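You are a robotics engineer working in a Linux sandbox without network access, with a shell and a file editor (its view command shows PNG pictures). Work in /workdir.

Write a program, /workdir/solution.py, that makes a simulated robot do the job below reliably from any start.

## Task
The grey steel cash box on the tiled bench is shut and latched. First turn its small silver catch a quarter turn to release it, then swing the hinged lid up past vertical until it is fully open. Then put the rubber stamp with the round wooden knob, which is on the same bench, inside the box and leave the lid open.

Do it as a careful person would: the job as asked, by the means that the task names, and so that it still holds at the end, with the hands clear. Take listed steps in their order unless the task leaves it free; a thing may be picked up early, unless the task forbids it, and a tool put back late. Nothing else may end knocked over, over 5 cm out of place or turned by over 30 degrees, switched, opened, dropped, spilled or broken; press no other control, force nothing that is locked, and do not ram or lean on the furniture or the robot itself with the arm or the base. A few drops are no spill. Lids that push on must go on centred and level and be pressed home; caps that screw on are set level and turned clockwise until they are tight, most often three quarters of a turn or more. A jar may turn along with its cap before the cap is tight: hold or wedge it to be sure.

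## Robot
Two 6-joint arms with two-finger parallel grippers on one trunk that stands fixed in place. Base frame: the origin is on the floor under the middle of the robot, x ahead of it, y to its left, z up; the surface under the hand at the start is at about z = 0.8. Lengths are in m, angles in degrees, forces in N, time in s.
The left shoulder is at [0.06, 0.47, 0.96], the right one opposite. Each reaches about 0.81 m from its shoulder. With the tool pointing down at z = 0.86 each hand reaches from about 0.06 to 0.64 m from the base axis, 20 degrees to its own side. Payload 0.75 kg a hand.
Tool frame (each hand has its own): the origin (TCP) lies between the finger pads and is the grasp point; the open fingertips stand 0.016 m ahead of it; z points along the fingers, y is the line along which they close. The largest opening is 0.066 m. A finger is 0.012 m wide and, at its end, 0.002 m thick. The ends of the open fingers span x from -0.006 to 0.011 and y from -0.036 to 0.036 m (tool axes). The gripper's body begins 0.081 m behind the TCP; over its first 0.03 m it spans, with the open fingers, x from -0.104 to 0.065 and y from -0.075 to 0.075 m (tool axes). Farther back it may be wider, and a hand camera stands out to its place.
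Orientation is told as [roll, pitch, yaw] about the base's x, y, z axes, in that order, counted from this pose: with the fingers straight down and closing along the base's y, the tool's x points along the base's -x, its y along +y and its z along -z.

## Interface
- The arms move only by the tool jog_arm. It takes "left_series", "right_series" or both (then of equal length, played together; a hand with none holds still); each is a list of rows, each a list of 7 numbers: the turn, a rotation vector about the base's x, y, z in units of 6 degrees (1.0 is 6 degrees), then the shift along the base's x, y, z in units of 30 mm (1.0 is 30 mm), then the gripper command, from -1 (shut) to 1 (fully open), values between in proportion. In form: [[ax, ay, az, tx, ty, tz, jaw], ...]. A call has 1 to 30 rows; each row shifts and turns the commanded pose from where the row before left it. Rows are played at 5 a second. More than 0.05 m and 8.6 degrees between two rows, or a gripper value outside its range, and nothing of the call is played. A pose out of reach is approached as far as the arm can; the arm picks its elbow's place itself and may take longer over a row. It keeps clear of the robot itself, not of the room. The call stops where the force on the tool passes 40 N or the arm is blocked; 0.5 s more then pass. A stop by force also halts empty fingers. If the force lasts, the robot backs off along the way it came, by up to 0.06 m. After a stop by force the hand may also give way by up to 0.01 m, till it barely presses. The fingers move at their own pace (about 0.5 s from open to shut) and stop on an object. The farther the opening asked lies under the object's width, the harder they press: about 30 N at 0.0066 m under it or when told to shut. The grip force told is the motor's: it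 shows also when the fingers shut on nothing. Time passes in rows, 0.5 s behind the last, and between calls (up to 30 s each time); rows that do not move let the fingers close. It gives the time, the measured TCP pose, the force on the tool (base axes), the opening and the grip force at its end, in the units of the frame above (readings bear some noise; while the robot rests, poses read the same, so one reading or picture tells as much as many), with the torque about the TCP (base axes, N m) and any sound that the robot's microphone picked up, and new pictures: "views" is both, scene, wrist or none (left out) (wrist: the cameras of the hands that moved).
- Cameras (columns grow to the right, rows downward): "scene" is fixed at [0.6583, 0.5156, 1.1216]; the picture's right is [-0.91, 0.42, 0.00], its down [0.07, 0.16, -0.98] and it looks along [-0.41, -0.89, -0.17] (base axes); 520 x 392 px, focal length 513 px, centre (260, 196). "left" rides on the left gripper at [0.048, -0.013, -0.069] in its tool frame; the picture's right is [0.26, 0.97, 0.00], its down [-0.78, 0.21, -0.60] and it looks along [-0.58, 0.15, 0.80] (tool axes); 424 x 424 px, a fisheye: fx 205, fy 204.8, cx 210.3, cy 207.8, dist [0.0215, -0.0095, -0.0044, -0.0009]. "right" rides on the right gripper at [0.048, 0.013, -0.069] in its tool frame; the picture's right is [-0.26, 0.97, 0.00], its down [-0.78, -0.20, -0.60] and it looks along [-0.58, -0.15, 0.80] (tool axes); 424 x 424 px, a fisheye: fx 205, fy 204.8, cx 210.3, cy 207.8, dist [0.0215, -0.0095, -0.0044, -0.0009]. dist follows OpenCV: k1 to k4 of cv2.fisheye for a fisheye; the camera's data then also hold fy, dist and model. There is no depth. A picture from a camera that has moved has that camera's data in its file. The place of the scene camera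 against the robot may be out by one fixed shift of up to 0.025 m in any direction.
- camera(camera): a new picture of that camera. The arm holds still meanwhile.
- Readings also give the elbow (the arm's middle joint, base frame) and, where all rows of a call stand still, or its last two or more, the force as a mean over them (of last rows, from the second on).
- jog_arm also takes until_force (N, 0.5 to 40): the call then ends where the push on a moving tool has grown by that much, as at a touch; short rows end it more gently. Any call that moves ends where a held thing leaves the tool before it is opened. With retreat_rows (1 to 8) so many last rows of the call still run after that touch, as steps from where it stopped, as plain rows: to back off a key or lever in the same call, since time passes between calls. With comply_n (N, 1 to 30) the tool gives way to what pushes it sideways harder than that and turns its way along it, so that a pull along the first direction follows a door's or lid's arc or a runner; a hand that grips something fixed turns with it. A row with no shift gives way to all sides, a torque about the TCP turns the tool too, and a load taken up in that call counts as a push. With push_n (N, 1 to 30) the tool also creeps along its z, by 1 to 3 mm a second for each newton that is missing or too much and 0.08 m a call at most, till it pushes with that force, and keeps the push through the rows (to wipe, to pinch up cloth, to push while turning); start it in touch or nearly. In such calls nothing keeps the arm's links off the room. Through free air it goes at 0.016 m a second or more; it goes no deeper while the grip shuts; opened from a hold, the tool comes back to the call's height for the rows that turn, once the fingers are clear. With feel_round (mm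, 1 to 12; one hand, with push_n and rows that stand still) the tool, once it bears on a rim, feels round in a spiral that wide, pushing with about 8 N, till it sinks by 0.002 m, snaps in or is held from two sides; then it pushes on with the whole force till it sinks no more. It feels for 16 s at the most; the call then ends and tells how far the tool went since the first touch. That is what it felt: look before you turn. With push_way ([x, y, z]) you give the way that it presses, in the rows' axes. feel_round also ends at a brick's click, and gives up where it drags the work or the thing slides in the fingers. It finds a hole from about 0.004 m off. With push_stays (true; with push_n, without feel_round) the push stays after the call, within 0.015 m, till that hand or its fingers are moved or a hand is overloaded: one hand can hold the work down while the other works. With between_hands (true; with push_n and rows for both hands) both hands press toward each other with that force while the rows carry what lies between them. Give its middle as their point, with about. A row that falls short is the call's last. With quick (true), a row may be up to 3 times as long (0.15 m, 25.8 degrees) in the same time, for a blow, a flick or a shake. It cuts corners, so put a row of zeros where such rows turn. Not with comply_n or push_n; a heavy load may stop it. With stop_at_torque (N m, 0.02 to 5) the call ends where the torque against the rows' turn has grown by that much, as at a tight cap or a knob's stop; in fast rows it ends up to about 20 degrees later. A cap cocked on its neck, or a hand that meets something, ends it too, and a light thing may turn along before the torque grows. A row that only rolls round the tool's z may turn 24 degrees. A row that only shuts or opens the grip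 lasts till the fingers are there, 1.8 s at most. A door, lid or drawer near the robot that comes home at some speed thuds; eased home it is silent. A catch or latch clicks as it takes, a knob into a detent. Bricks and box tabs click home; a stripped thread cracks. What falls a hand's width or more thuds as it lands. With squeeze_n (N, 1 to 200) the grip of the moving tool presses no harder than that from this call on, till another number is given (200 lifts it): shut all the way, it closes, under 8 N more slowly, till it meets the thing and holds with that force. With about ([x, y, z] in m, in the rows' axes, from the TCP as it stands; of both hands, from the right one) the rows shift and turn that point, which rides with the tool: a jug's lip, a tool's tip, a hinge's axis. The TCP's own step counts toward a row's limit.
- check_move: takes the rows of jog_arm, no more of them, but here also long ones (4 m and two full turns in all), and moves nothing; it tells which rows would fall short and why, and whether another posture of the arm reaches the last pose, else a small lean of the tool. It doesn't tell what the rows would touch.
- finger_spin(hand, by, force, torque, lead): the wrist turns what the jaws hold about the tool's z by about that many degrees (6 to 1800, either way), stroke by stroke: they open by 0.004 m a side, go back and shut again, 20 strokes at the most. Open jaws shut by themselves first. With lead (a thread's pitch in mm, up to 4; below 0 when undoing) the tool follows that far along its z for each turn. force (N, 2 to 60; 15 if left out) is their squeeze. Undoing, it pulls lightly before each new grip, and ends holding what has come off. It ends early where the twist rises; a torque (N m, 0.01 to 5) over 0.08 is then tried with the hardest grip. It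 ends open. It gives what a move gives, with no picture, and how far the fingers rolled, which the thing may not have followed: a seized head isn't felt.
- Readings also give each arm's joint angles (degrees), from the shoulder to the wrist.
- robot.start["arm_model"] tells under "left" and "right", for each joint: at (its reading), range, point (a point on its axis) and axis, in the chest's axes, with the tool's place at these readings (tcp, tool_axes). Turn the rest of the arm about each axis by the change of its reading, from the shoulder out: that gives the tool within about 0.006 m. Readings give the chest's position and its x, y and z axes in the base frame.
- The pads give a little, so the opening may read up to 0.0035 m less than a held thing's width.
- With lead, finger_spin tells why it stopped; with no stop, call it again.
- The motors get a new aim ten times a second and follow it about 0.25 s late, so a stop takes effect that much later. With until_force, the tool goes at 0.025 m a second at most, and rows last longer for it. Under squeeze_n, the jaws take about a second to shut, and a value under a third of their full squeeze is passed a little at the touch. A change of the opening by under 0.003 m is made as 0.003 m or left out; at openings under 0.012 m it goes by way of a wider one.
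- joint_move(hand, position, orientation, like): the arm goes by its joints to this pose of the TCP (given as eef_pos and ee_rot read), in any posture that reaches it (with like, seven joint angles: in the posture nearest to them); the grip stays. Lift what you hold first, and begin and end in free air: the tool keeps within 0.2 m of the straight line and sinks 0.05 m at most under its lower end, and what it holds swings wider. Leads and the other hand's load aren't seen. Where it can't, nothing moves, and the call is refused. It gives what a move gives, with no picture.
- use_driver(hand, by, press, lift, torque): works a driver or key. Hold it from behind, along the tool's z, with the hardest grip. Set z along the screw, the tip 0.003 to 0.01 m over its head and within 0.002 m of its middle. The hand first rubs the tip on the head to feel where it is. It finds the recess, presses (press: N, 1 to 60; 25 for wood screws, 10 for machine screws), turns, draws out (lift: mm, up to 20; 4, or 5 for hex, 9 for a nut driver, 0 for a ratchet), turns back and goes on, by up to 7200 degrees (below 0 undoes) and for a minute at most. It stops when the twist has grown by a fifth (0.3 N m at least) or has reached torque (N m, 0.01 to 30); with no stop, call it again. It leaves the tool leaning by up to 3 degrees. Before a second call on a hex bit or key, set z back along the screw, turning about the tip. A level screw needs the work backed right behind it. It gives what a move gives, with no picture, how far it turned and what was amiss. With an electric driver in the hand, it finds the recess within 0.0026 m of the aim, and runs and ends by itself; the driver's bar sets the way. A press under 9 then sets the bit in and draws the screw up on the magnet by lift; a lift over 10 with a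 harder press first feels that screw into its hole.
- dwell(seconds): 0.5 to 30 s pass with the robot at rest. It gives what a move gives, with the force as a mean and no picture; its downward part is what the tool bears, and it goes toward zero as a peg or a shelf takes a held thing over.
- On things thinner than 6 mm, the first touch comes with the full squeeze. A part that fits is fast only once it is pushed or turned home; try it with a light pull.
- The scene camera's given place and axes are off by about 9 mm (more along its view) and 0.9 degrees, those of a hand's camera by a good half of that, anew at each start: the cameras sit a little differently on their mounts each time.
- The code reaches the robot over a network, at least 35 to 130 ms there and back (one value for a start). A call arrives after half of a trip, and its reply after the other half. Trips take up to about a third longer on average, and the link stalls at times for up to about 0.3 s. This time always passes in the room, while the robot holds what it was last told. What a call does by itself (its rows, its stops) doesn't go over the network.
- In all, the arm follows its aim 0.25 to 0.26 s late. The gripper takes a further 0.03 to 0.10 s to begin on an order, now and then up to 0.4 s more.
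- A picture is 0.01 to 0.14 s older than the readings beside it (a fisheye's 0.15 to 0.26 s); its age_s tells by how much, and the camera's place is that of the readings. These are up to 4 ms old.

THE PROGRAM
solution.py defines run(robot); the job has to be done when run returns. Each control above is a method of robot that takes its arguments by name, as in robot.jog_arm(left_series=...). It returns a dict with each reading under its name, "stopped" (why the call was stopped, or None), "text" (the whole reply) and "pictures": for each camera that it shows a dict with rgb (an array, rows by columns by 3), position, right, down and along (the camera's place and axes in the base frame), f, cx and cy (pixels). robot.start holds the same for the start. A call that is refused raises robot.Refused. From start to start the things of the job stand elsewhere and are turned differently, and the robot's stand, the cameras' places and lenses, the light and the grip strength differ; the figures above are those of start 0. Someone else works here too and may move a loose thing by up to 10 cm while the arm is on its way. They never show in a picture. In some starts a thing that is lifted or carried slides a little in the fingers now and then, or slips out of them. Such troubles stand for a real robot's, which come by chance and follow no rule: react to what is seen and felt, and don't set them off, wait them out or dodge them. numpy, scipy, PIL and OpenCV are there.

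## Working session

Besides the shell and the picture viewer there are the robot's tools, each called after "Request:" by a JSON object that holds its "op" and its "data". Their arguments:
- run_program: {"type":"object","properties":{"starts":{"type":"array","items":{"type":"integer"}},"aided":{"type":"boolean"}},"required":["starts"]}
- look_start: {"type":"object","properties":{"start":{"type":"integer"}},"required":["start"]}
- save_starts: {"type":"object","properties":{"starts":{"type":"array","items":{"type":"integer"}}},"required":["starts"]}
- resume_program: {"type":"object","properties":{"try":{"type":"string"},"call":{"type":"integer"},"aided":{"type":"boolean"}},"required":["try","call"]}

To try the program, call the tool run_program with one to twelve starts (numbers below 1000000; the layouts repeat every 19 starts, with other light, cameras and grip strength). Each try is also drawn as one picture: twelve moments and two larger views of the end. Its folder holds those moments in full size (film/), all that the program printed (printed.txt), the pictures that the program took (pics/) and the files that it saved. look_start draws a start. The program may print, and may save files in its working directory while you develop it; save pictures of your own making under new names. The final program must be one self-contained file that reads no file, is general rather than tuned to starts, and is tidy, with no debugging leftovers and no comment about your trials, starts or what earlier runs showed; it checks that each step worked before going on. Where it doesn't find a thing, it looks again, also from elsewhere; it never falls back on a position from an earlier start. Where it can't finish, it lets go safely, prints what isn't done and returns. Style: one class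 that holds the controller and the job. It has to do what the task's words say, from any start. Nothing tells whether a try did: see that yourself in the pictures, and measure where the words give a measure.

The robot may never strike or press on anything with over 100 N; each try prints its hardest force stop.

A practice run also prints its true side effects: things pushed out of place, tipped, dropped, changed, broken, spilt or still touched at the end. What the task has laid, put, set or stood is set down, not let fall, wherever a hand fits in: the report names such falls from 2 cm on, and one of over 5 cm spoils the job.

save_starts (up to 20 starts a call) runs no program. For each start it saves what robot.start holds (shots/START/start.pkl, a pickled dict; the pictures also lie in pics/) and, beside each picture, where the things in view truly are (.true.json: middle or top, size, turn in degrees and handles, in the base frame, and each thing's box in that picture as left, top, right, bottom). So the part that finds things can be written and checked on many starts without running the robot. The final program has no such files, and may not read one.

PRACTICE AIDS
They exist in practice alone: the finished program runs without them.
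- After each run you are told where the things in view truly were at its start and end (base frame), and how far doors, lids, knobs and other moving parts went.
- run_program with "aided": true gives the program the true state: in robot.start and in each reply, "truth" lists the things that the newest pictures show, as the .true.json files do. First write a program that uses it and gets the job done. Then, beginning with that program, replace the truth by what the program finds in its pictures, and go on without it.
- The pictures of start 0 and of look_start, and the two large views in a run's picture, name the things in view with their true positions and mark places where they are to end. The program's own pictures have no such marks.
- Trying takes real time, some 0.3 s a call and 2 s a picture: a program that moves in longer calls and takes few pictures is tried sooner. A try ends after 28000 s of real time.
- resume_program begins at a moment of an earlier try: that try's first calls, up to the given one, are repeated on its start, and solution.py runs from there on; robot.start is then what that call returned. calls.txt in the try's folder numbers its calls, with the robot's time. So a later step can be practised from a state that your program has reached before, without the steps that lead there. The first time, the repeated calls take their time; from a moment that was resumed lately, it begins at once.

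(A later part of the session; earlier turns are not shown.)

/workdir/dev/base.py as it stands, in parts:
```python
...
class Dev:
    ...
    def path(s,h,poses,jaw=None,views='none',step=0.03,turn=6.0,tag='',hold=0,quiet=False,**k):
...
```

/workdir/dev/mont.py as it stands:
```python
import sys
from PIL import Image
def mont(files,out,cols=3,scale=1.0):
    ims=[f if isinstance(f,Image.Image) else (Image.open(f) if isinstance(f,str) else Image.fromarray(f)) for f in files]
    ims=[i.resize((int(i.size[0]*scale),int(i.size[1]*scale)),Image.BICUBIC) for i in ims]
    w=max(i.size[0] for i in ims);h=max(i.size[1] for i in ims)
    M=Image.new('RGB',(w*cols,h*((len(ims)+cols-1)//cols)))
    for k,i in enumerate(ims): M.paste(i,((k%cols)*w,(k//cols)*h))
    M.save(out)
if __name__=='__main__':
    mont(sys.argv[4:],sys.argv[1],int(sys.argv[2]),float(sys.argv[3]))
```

```bash
cd /workdir; sed 's/  */ /g' runs/007_start10/out.txt
```

```text
above err [-1. 1.2 -7.3] [0.6 1.7 0.1] qe [ 0.37 1.08 -0.35 -0.88 0.88 0.31] c [-0.4 -1.1 0.4 0.5 -0.9 -0.3] F [-10.8, 10.2, -1.1] [0.43, 0.24, 0.0] gap 0.066 0.1 [-0.0, -0.0] [0.458, 0.04, 0.834] 100.0 
pre0 err [-2.9 0.5 0.3] [-0.2 0.6 0.1] qe [ 0.01 -0.3 0.45 -0.58 0.08 0.02] c [-0.4 -0.8 -0.1 1.1 -1. -0.3] F [2.5, -1.8, 5.9] [0.24, 0.39, -0.03] gap 0.0233 0.0 [-0.0, -0.0] [0.458, 0.04, 0.834] 100.0 
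pre1 err [-0.5 -0.7 -0.7] [-0.1 -0. -0.2] qe [-0.08 0.03 0.09 -0.05 -0.2 0.1 ] c [-0.4 -0.8 -0.2 1.1 -1. -0.3] F [-10.5, 12.6, -0.1] [0.27, 0.36, 0.05] gap 0.0233 0.0 [-0.0, -0.0] [0.458, 0.04, 0.834] 100.0 
pre2 err [ 0.9 -0. -0.8] [-0.2 -0. -0.2] qe [ 0.12 0.05 0.07 -0.11 -0.29 0.31] c [-0.4 -0.8 -0.2 1.1 -0.9 -0.4] F [-4.9, 4.9, -0.3] [-0.08, 0.0, 0.03] gap 0.0233 0.1 [-0.0, -0.0] [0.458, 0.04, 0.834] 100.0 
pre3 err [ 0.5 -0.5 -0.8] [-0.2 -0. -0.2] qe [ 0.05 0.08 0.03 -0.11 -0.28 0.24] c [-0.4 -0.8 -0.2 1.1 -0.8 -0.5] F [-7.2, 9.7, -1.0] [-0.19, -0.07, 0.0] gap 0.0233 0.0 [-0.0, -0.0] [0.458, 0.04, 0.834] 100.0 
down0 err [ 0.8 -0.9 1.5] [ 0. -0.1 -0.2] qe [-0.04 0.11 -0.49 0.09 0.33 0.1 ] c [-0.4 -0.9 0.3 1.1 -1.1 -0.5] F [3.1, -2.7, 5.6] [0.25, 0.42, -0.01] gap 0.0233 0.1 [-0.0, -0.0] [0.458, 0.04, 0.834] 100.0 
down1 err [-1.3 -0. 3.1] [-0.5 -0.1 -0.1] qe [-0.01 -0.64 0.47 -0.28 -0.26 0.15] c [-0.4 -0.3 -0.2 1.4 -0.9 -0.5] F [13.6, -15.0, -1.1] [0.35, 0.14, -0.06] gap 0.0233 0.1 [-0.0, -0.0] [0.458, 0.04, 0.834] 100.0 
down2 err [-0.5 1.9 -3.5] [ 0.5 -0. -0.1] qe [-0.04 0.16 0.43 0.37 -0.22 -0.1 ] c [-0.4 -0.4 -0.3 1. -0.9 -0.5] F [-11.9, 14.9, -0.7] [-0.34, -0.12, 0.01] gap 0.0233 0.0 [-0.0, -0.0] [0.458, 0.04, 0.834] 100.0 
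down3 err [-0.4 -2.7 2.5] [-0.2 0.3 -0.4] qe [-0.1 0.18 -0.81 -0.38 0.62 0.39] c [-0.4 -0.4 0.5 1.4 -1.5 -0.9] F [-1.6, 1.3, -9.1] [-0.3, -0.4, 0.0] gap 0.0233 0.1 [-0.0, -0.0] [0.458, 0.04, 0.834] 100.0 
turn 15 [-0.6 0.1 13.4] [0.29, 0.36, -0.24] [11.8, -14.0, 0.3] 0.006 16.4 0.2 [0.457, 0.04, 0.834] 100.0 chest axes: [[1.0, 0.0, 0.0], [0.0, 1.0, 0.0], [0.0, 0.0, 1.0]]
turn 30 [-0.9 0.2 28. ] [0.26, 0.33, -0.34] [13.1, -15.5, -0.1] 0.0088 16.5 0.3 [0.459, 0.043, 0.834] 103.0 chest axes: [[1.0, 0.0, 0.0], [0.0, 1.0, 0.0], [0.0, 0.0, 1.0]]
turn 45 [-1.2 -0. 42.7] [0.29, 0.37, -0.35] [13.2, -16.5, 0.2] 0.0117 18.2 0.3 [0.463, 0.049, 0.834] 108.0 chest axes: [[1.0, 0.0, 0.0], [0.0, 1.0, 0.0], [0.0, 0.0, 1.0]]
turn 60 [-1.5 -0.3 57.5] [0.35, 0.38, -0.44] [12.7, -16.2, 0.6] 0.0145 16.0 0.4 [0.468, 0.059, 0.834] 116.0 chest axes: [[1.0, 0.0, 0.0], [0.0, 1.0, 0.0], [0.0, 0.0, 1.0]]
turn 75 [-1.7 -0.4 72.1] [0.17, 0.35, -0.44] [13.6, -16.7, 0.0] 0.0158 16.7 0.4 [0.474, 0.078, 0.834] 127.0 chest axes: [[1.0, 0.0, 0.0], [0.0, 1.0, 0.0], [0.0, 0.0, 1.0]]
turn 90 [-2.2 -0.7 87.7] [0.12, 0.15, -0.34] [9.4, -12.2, -0.1] 0.0153 13.8 0.3 [0.476, 0.106, 0.834] 145.0 chest axes: [[1.0, 0.0, 0.0], [0.0, 1.0, 0.0], [0.0, 0.0, 1.0]]
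turn 105 [ -2.1 -0.9 102.7] [-0.39, -0.28, -0.37] [-1.7, 2.7, -8.8] 0.0156 14.1 0.3 [0.471, 0.129, 0.834] 159.0 chest axes: [[1.0, 0.0, 0.0], [0.0, 1.0, 0.0], [0.0, 0.0, 1.0]]
off err [ 1.1 -1.1 -2.2] [-0.8 -0.7 0.7] qe [ 0. -0.35 1.02 0.03 -1.7 -0.71] c [ 0.1 -0.1 -0.6 0. 0.2 -0.2] F [-1.7, 0.8, -8.7] [-0.43, -0.2, 0.05] gap 0.0194 0.1 [0.0, -0.0] [0.47, 0.13, 0.834] 159.0 
(np.float64(0.3127714452698085), array([-54.2795409 , 15.74594987, 129.15232296, 116.90900544,
 30.43423827, 128.75384481]))
over err [ 4.1 -5.6 9.2] [ 3.4 2.7 -2.4] qe [ 1.41 -0.25 -4.25 -14.5 -0.9 18.72] c [ -1.3 0.2 3.7 14.5 1.1 -18.9] F [9.9, -10.9, -1.8] [-0.34, 0.17, -0.28] gap 0.0304 0.1 [0.0, -0.0] [0.47, 0.13, 0.834] 159.0 ['left hand out of reach, approached as far as the arm can: row 12 (row 12: joint 6 at its end (1 is at the shoulder); short by 0.007 m and 6.0 degrees)']
prelid0 err [-11.4 0.4 89.8] [ 3.5 2.8 -2.6] qe [ -0.5 -14.79 -6.47 -44.63 -1.5 52.16] c [ -0.9 14.2 9.9 59. 2.4 -70.9] F [1.5, -6.8, 0.7] [0.29, -0.14, 0.29] gap 0.0304 0.0 [0.0, -0.0] [0.47, 0.13, 0.834] 159.0 ['left hand out of reach, approached as far as the arm can: row 1 (row 1: joint 6 at its end (1 is at the shoulder); short by 0.009 m and 0.0 degrees)']
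prelid1 err [-85.5 -4.9 -6.8] [ -4.6 22.3 -11.5] qe [ 0.58 -10.96 5.6 -54.04 -24.95 51.14] c [ -1.4 25.1 4.3 113. 27.3 -122. ] F [-1.2, -3.5, 2.3] [0.45, -0.22, 0.11] gap 0.0304 0.0 [0.0, -0.0] [0.47, 0.13, 0.834] 159.0 
prelid2 err [-102.8 -20.4 -10.6] [ -9.3 25.6 -14.9] qe [ 0.17 -9.99 6.52 120.81 -30.48 -125.74] c [-1.6 35.1 -2.2 -7.8 57.8 3.7] F [-1.7, -2.1, 1.5] [0.41, -0.15, 0.18] gap 0.0304 0.1 [0.0, -0.0] [0.47, 0.13, 0.834] 159.0 ['left hand out of reach, approached as far as the arm can: row 2 (row 2: joint 6 at its end (1 is at the shoulder); short by 0.007 m and 3.0 degrees)']
prelid3 err [-99.2 -11.9 -14.7] [ -6.4 24.7 -13.6] qe [-2.000e-02 -1.000e+01 6.590e+00 -5.426e+01 -2.882e+01 5.030e+01] c [ -1.6 44.3 -8.5 46.5 86.6 -46.6] F [0.0, 2.9, 0.4] [-0.4, 0.14, -0.17] gap 0.0304 0.1 [0.0, -0.0] [0.47, 0.13, 0.834] 159.0 ['left hand out of reach, approached as far as the arm can: row 1 (row 1: joint 6 at its end (1 is at the shoulder); short by 0.007 m and 3.0 degrees)']
in0 err [-157.3 -179. 18.9] [-46.4 2.8 -88. ] qe [ 5.13 28.9 -26.58 133.5 51.49 -86.73] c [ -6.7 15.4 18. -87. 35.2 40.1] F [-7.1, 7.9, 7.2] [0.39, -0.15, 0.33] gap 0.0304 0.0 [0.0, -0.0] [0.48, 0.116, 0.834] 166.0 
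in1 err [-192.9 97.8 -6.3] [-32.3 36.1 -4.9] qe [ 11.74 -30.68 40.74 102.69 -1.67 -121.09] c [-18.5 46.1 -22.7 170.3 36.8 161.2] F [11.0, -4.5, -8.3] [-0.21, -0.1, -0.2] gap 0.0304 0.0 [0.0, -0.0] [0.48, 0.116, 0.834] 166.0 ["left hand out of reach, approached as far as the arm can: row 1 (row 1: the arm would meet the robot's body; short by 0.011 m and 4.0 degrees)"]
in2 err [-192.9 97.2 -5.9] [-32.7 36. -4.6] qe [ 11.17 -30.63 40.86 100.9 -1.53 -120.25] c [-29.7 76. -63.3 69.4 38.1 -78.5] F [6.0, -1.9, -0.2] [0.14, 0.02, -0.09] gap 0.0304 0.1 [0.0, -0.0] [0.48, 0.116, 0.834] 166.0 ["left hand out of reach, approached as far as the arm can: row 1 (row 1: the arm would meet the robot's body; short by 0.015 m and 3.0 degrees)"]
in3 err [-193.7 82.4 -8.3] [-36.6 33.9 -5.5] qe [ 5.65 -23.54 41.37 84.41 8.14 -108.33] c [ -35.3 99.5 -104.7 -15. 30. 29.8] F [2.0, -1.7, 9.6] [0.48, 0.14, -0.03] gap 0.0304 0.0 [0.0, -0.0] [0.48, 0.116, 0.834] 166.0 ["left hand out of reach, approached as far as the arm can: row 2 (row 2: the arm would meet the robot's body; short by 0.017 m and 4.0 degrees)"]
lid4 err [-173.9 53. -33. ] [-31.5 18.5 3.2] qe [-18.19 -10.44 34.68 36.79 15.04 -82.57] c [ -17.1 110. -139.3 -51.8 15. 112.4] F [0.5, 8.7, 8.5] [0.29, 0.34, -0.12] gap 0.0304 0.1 [0.0, -0.0] [0.48, 0.116, 0.834] 166.0 ["left hand out of reach, approached as far as the arm can: row 5 (row 5: the arm would meet the robot's body; short by 0.003 m and 1.0 degrees)"]
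lid8 err [-76.9 14.8 -14.9] [-16. 21.9 -1.8] qe [ 3.62 -10. 11.91 38.04 -22.6 -52.58] c [ -20.7 95.3 -101.3 -56.5 26.6 124.8] F [-7.9, 8.6, 1.3] [-0.07, -0.38, 0.11] gap 0.0304 0.0 [0.0, -0.0] [0.48, 0.116, 0.834] 166.0 ["left hand out of reach, approached as far as the arm can: row 9 (row 9: the arm can't take that pose from this posture; short by 0.006 m and 2.0 degrees)"]
lid12 err [-81.1 17.1 -27.9] [-16.1 21.1 -1.5] qe [ 3.13 -8.5 13.85 43.09 -21.74 -58.42] c [ -23.8 103. -114.9 -99.6 48.3 -176.8] F [-5.3, 4.9, 3.0] [-0.03, -0.32, 0.06] gap 0.0304 0.0 [0.0, -0.0] [0.48, 0.116, 0.834] 166.0 ["left hand out of reach, approached as far as the arm can: row 1 (row 1: the arm can't take that pose from this posture; short by 0.016 m and 5.0 degrees)"]
lid20 err [-283.8 -17.1 -17.6] [-12.2 77.3 -44. ] qe [ 1.1 2.86 5.46 -129.08 47.84 120.1 ] c [ -24.9 92.6 -105.3 28. -6.1 67.2] F [-9.5, 7.8, 0.2] [-0.02, -0.32, 0.37] gap 0.0304 0.1 [0.0, -0.0] [0.48, 0.116, 0.834] 166.0 
lid30 err [ -65.6 -197.7 148.9] [-47.5 -8.4 -43.8] qe [ -1.86 7.94 -15.89 -166.29 4.91 165.04] c [ -23. 79.8 -79.4 -152.8 -11.8 -111.6] F [1.0, -4.0, 5.4] [0.34, -0.01, 0.34] gap 0.0304 0.2 [0.0, -0.0] [0.48, 0.116, 0.834] 166.0 
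lid45 err [-152.1 -239.1 209.4] [-76.4 0.5 -71.8] qe [ -4.77 21.56 -33.81 -137.56 28.97 120.53] c [-18.3 58.2 -45.6 -15.2 -40.7 127.8] F [-5.8, 6.4, 0.9] [0.25, -0.04, 0.38] gap 0.0304 0.1 [0.0, -0.0] [0.48, 0.116, 0.834] 166.0 
lid60 err [ 1. -150.7 275.8] [-51.4 -21.2 -50.5] qe [ 7.44 25.27 -67.24 -77.48 8.29 62.73] c [-25.8 32.9 21.6 62.2 -49. 65.1] F [-10.7, 6.4, -3.7] [-0.34, -0.02, 0.2] gap 0.0304 0.0 [0.0, -0.0] [0.48, 0.116, 0.834] 166.0 ['left hand out of reach, approached as far as the arm can: row 19 (row 19: the arm is stretched; short by 0.004 m and 1.0 degrees)']
lid75 err [ -33.2 -129.1 249.9] [-53. -23. -50.9] qe [ 6.14 14.44 -45.09 -71.81 -2.46 57.17] c [-31.9 18.5 66.7 133.9 -46.6 7.9] F [9.5, -7.5, 0.2] [-0.23, -0.1, 0.36] gap 0.0304 0.0 [0.0, -0.0] [0.48, 0.116, 0.834] 166.0 ['left hand out of reach, approached as far as the arm can: row 2 (row 2: the arm is stretched; short by 0.019 m and 3.0 degrees)']
lid85 err [-131.3 -35.2 259.8] [-52.3 -27.1 -74.5] qe [ 11.8 -15.15 2.77 -82.76 4.25 84.04] c [ -43.7 33.6 63.9 -143.3 -50.8 -76.1] F [-1.1, 2.5, 2.6] [0.3, -0.03, -0.38] gap 0.0304 0.0 [0.0, -0.0] [0.48, 0.116, 0.834] 166.0 
lid92 err [-380.3 -134.4 132.6] [-104. 5.6 -73.1] qe [ -18.21 -29.96 80.78 -125.81 -4.37 110.35] c [-25.5 63.6 -16.8 -17.5 -46.4 173.6] F [-9.1, 12.3, -0.6] [0.39, -0.14, 0.31] gap 0.0304 0.1 [0.0, -0.0] [0.48, 0.116, 0.834] 166.0 
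lid100 err [-131.2 -90.6 108.3] [-66.3 -4.6 -68.2] qe [ 6.18 -7.96 22.28 -84.93 -9.73 71.03] c [-31.7 54.4 -4.5 62.4 -53.7 109. ] F [28.7, -19.3, 4.7] [-0.18, 0.07, 0.36] gap 0.0304 0.0 [0.0, -0.0] [0.48, 0.116, 0.834] 166.0 
off err [-14.6 -40.4 22.9] [-0.7 -1.4 1. ] qe [ -4.43 6.77 -17.53 1.81 -3.37 -9.96] c [-27.3 47.7 13. 60.6 -50.3 119. ] F [-3.6, 1.1, 2.0] [-0.12, 0.13, 0.03] gap 0.0495 0.1 [0.0, -0.0] [0.48, 0.116, 0.834] 166.0 ['left hand out of reach, approached as far as the arm can: row 2 (row 2: the arm is stretched; short by 0.017 m and 1.0 degrees)']
```

```bash
cd /workdir; ls runs/007_start10/pics | grep png | head -12 | tr '\n' ' '; head -16 runs/007_start10/calls.txt | tr '\n' ';'; python3 - <<'EOF'
import sys; sys.path.insert(0,'dev')
from mont import *
import glob
f=sorted(glob.glob('runs/007_start10/pics/*.png'))[3:]
L=[x for x in f if 'left' in x]; S=[x for x in f if 'scene' in x]
mont([Image.open(x).crop((130,100,290,260)) for x in L[:6]]+[Image.open(S[0]).crop((150,220,310,380))],'pics/a.png',4,2.6)
EOF
```

```text
000_left.png 000_right.png 000_scene.png 008_left.png 014_left.png 014_scene.png 016_left.png 017_left.png 019_left.png 020_left.png 021_left.png 022_left.png 1 2.2 s jog_arm;2 5.8 s jog_arm;3 7.4 s jog_arm;4 8.4 s jog_arm;5 9.4 s jog_arm;6 10.5 s jog_arm;7 11.3 s jog_arm;8 12.5 s jog_arm;9 13.8 s jog_arm;10 15.0 s jog_arm;11 16.2 s jog_arm;12 17.1 s jog_arm;13 19.9 s jog_arm;14 20.7 s jog_arm;15 22.7 s jog_arm;16 24.1 s jog_arm;
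```

View /workdir/pics/a.png

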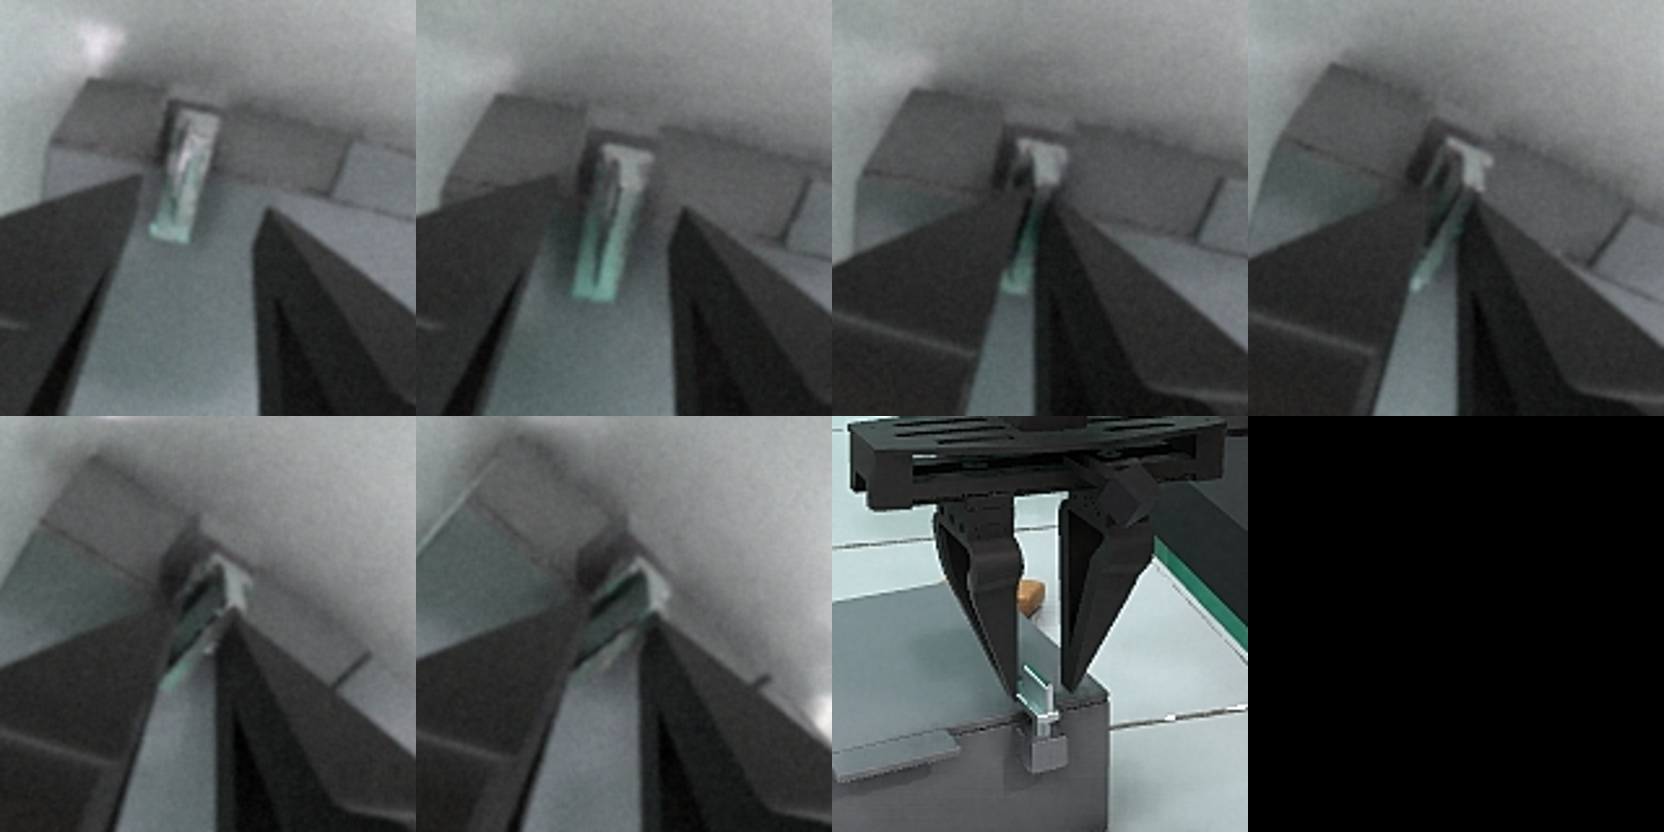

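```bash
cd /workdir; ls; ls dev runs; cat dev/base.py; cat dev/dev2.py; cat dev/e5.py
```

```text
dev
pics
runs
shots
solution.py
start0
dev:
base.py
boxcal.py
dev2.py
e1.py
e2.py
e3.py
e4.py
e5.py
fingercal.pkl
fingercal.py
mont.py
truth.py
vis0.py

runs:
002_start1
003_start0
004_start1
004_start10
004_start2
004_start3
004_start5
004_start7
005_start3
006_start12
006_start14
006_start6
006_start8
007_start10
import numpy as np, pickle, os, time
from scipy.spatial.transform import Rotation as Rot
R0=np.diag([-1.,1.,-1.])
rad=np.radians
def rv(v): return Rot.from_rotvec(v).as_matrix()
def Rz(d): return rv([0,0,rad(d)])
def Ry(d): return rv([0,rad(d),0])
def Rx(d): return rv([rad(d),0,0])
def ori(head,tilt,spin):
    """tool leaning by tilt, pointing toward head; spin = yaw relative to head"""
    return Rz(head)@Ry(-tilt)@Rz(spin)@R0
def pose(r,h):
    return np.array(r[h+'_eef_pos']), Rot.from_euler('xyz',r[h+'_ee_rot'],degrees=True).as_matrix()@R0
def rows_between(p0,Ra,p1,Rb,jaw,step=0.03,turn=6.0,nmin=1):
    w=np.degrees(Rot.from_matrix(Rb@Ra.T).as_rotvec()); d=p1-p0
    n=int(max(nmin,np.ceil(np.linalg.norm(d)/step),np.ceil(np.linalg.norm(w)/turn)))
    return [list(w/n/6)+list(d/n/0.03)+[jaw] for _ in range(n)]
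def things(r): 
    return {x['name']:x for x in r['truth']}
SH={'left':np.array([0.06,0.47,0.96]),'right':np.array([0.06,-0.47,0.96])}
def ik(h,p,R):
    w=p-0.1997*R[:,2]-SH[h]; head=np.arctan2(w[1],w[0]); r=np.hypot(w[0],w[1]); d=np.linalg.norm(w)
    L1,L2=0.3059,0.3
    g=np.arccos(np.clip((d*d-L1*L1-L2*L2)/(2*L1*L2),-1,1))
    a=np.arctan2(r,w[2])-np.arctan2(L2*np.sin(g),L1+L2*np.cos(g))
    F=rv([0,0,head])@rv([0,a+g,0]); M=F.T@R
    q6=np.arccos(np.clip(M[2,2],-1,1)); q5=np.arctan2(M[1,2],M[0,2]); q7=np.arctan2(M[2,1],-M[2,0])
    return d,np.degrees([head,a,g,q5,q6,q7])+[0,-11.3,11.3,0,0,0]
def fk(h,q):
    head,a,e,q5,q6,q7=rad(q); a=a+rad(11.3); g=e-rad(11.3)
    F=rv([0,0,head])@rv([0,a+g,0]); R=F@rv([0,0,q5])@rv([0,q6,0])@rv([0,0,q7])
    return SH[h]+rv([0,0,head])@rv([0,a,0])@[0,0,0.3059]+F@[0,0,0.3]+0.1997*R[:,2],R
def radial(h,p):
    d=p-SH[h]; return np.degrees(np.arctan2(d[1],d[0]))
class Dev:
    def __init__(s,robot):
        s.robot=robot; s.r=robot.start; s.log=[s.r]
        s.cmd={h:pose(s.r,h) for h in SH}; s.jaw={h:1 for h in SH}
    def path(s,h,poses,jaw=None,views='none',step=0.03,turn=6.0,tag='',hold=0,quiet=False,**k):
        if jaw is not None: s.jaw[h]=jaw
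        rows=[]; p,R=s.cmd[h]
        for p1,R1 in poses:
            rows+=rows_between(p,R,np.array(p1),R1,s.jaw[h],step,turn); p,R=np.array(p1),R1
        rows+=[[0]*6+[s.jaw[h]]]*hold
        while rows:
            part,rows=rows[:30],rows[30:]
            s.r=r=s.robot.jog_arm(**{h+'_series':part},views='none' if rows else views,**k)
            if r['stopped']: break
        pm,Rm=pose(r,h)
        s.cmd[h]=(p,R) if not r['stopped'] else (pm,Rm)
        r['cmd']=(p,R); r['tag']=tag; r['hand']=h; s.log.append(r)
        T=things(r) if 'truth' in r else {}
        if not quiet: print(tag,h,'err',((pm-p)*1000).round(1),np.degrees(Rot.from_matrix(Rm@R.T).as_rotvec()).round(1),'t',r['time_s'],r['stopped'] or '','F',r[h+'_contact_force'],'T',r[h+'_ft_torque'],'gap',r[h+'_finger_gap'],r[h+'_grip_force'],'q4',r[h+'_joint angles'][3],[l for l in r['text'].split('\n') if not l.startswith(('left_','right_','time_s','chest','left joints','right joints'))] or '')
        return r
    def go(s,h,p,R,**k): return s.path(h,[(p,R)],**k)
    def save(s): pickle.dump(s.log,open('log.pkl','wb'))
def boxframe(T):
    a=np.array(T['cash box lid']['pivot']); k=np.array(T['cash box catch']['pivot'])
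    yaw=np.degrees(np.arctan2(*(k-a)[[1,0]]))-np.degrees(np.arctan2(0.064,0.1599))
    B=Rz(yaw); o=(a-B@[-0.0767,0,0]+k-B@[0.0832,0.064,0])/2; o[2]=0.8
    return o,B,yaw
W=np.array([0.15,1.3,0.45,0.25,0.35,0.3])
OUT=open('out.txt','w')
def say(*a): print(*a,file=OUT,flush=True)
def wrap(a): return (a+180)%360-180
class Dev2(Dev):
    def __init__(s,robot):
        super().__init__(robot); s.c={h:np.zeros(6) for h in SH}
    def q(s,h): return ik(h,*pose(s.r,h))[1]
    def follow(s,h,poses,tag='',jaw=None,step=0.02,turn=6,**k):
        q0=s.q(h); prev=q0; lag=wrap(ik(h,*s.cmd[h])[1]-q0); cmds=[]; sg=np.zeros(6)
        for p,R in poses:
            q=ik(h,np.array(p),R)[1]; d=wrap(q-prev); mv=abs(d)>0.06
            lag=np.where(mv,s.c[h]+np.sign(d)*W,lag); sg=np.where(mv,np.sign(d),sg); cmds.append(fk(h,q+lag)); prev=q
        r=s.path(h,cmds,jaw=jaw,step=step,turn=turn,quiet=True,tag=tag,**k)
        q1=s.q(h); moved=wrap(q1-q0); lag=wrap(ik(h,*s.cmd[h])[1]-q1)
        s.c[h]=np.where((abs(moved)>0.3)&(sg!=0),lag-sg*W,np.clip(s.c[h],lag-W*1.6,lag+W*1.6))
        pm,Rm=pose(r,h); T=things(r) if 'truth' in r else {}
        say(tag,'err',((pm-p)*1000).round(1),np.degrees(Rot.from_matrix(Rm@R.T).as_rotvec()).round(1),'qe',wrap(q1-q).round(2),'c',s.c[h].round(1),r['stopped'] or '','F',r[h+'_contact_force'],r[h+'_ft_torque'],'gap',r[h+'_finger_gap'],r[h+'_grip_force'],
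            [T[n]['now'] for n in('cash box catch','cash box lid') if n in T],T.get('cash box',{}).get('centre'),T.get('cash box',{}).get('yaw'),[l for l in r['text'].split('\n') if not l.startswith(('left_','right_','time_s','chest','left joints','right joints'))] or '')
        return r
    def line(s,h,p,R,**k):
        p0,Ra=pose(s.r,h); w=Rot.from_matrix(R@Ra.T).as_rotvec(); n=int(max(1,np.ceil(np.linalg.norm(p-p0)/0.03),np.ceil(np.linalg.norm(w)/0.1)))
        return s.follow(h,[(p0+(p-p0)*t,rv(w*t)@Ra) for t in np.arange(1,n+1)/n],**k)
    def settle(s,h,p,R,tol=0.001,n=4,tag='',**k):
        for i in range(n):
            s.line(h,p,R,tag=tag+str(i),hold=1,**k)
            if np.linalg.norm(pose(s.r,h)[0]-p)<tol: break
    def look(s,h,both=False):
        return s.path(h,[],hold=1,views='both' if both else 'wrist',quiet=True)
def tilt_for(h,p,dmax=0.57):
    for t in range(0,80,2):
        if ik(h,p,ori(radial(h,p),t,0))[0]<=dmax: return t
    return 80
def turn_catch(D,h,o,B,yaw):
    k=o+B@[0.083,0.064,0.0775]
    hd=radial(h,k); t=tilt_for(h,k+[0,0,0.03])
    sp=(yaw-hd+45+90)%180-90-45
    R=ori(hd,t,sp); z=R[:,2]; tcp=k-0.012*z
    D.line(h,tcp-0.08*z,R,tag='above')
    D.settle(h,tcp-0.03*z,R,tag='pre',jaw=-0.3); D.look(h)
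    D.settle(h,tcp,R,tag='down'); D.look(h,True)
    D.path(h,[],jaw=-1,hold=6,squeeze_n=15,quiet=True); D.look(h)
    for a in range(15,106,15):
        p,Rc=D.cmd[h]; D.path(h,[(p,Rc@Rz(-15))],quiet=True,views='wrist',turn=4)
        T=things(D.r); r=D.r
        say('turn',a,np.degrees(Rot.from_matrix(pose(r,h)[1]@R.T).as_rotvec()).round(1),r[h+'_ft_torque'],r[h+'_contact_force'],r[h+'_finger_gap'],r[h+'_grip_force'],T['cash box catch']['now'],T['cash box']['centre'],T['cash box']['yaw'],r['text'].split('\n')[-1])
        if T['cash box catch']['now']>88: break
    D.path(h,[],jaw=-0.4,hold=4,quiet=True)
    p,R=pose(D.r,h); D.line(h,p-0.06*z,R,tag='off',jaw=-0.4); D.look(h,True)
def frame(t,n):
    t=t/np.linalg.norm(t); y=n-t*(n@t); y/=np.linalg.norm(y); return np.array([np.cross(y,t),y,t]).T
def run(robot):
    D=Dev2(robot); T=things(robot.start); o,B,yaw=boxframe(T); h='left'
    D.go('right',[0.28,-0.36,1.1],ori(25,0,0),quiet=True)
    turn_catch(D,h,o,B,yaw)
    o,B,yaw=boxframe(things(D.r))
    hinge=np.array([-0.0767,0,0.063])
    def lidpose(th,beta,depth,gap=0.03,below=0.0):
        l=np.array([np.cos(rad(th)),0,np.sin(rad(th))]); n=np.array([-l[2],0,l[0]])
        R=frame(B@[-np.cos(rad(beta)),0,-np.sin(rad(beta))],B@n); up=R[:,1]
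        if (R[:,0]@(B@[0,1,0]))<0: R=R@Rz(180)
        tip=o+B@(hinge+l*(0.1694-depth)-n*below)
        return tip+up*gap/2-0.016*R[:,2],R
    p,R=lidpose(0,35,0.011,below=0.012); say(ik(h,p,R))
    D.line(h,p-0.05*R[:,2]+[0,0,0.07],R,tag='over',jaw=-0.09)
    D.settle(h,p-0.03*R[:,2],R,tag='prelid'); D.look(h,True)
    D.settle(h,p,R,tag='in'); D.look(h,True)
    for th in (4,8,12,20,30,45,60,75,85,92,100):
        beta=35+th*0.35
        D.line(h,*lidpose(th,beta,0.011+min(th,20)*0.0005,below=max(0,0.012*(1-th/35))),tag=f'lid{th}',views='wrist')
    p,R=pose(D.r,h); D.line(h,p-0.05*R[:,2],R,tag='off',jaw=0.5); D.look(h,True)
    D.save()
```

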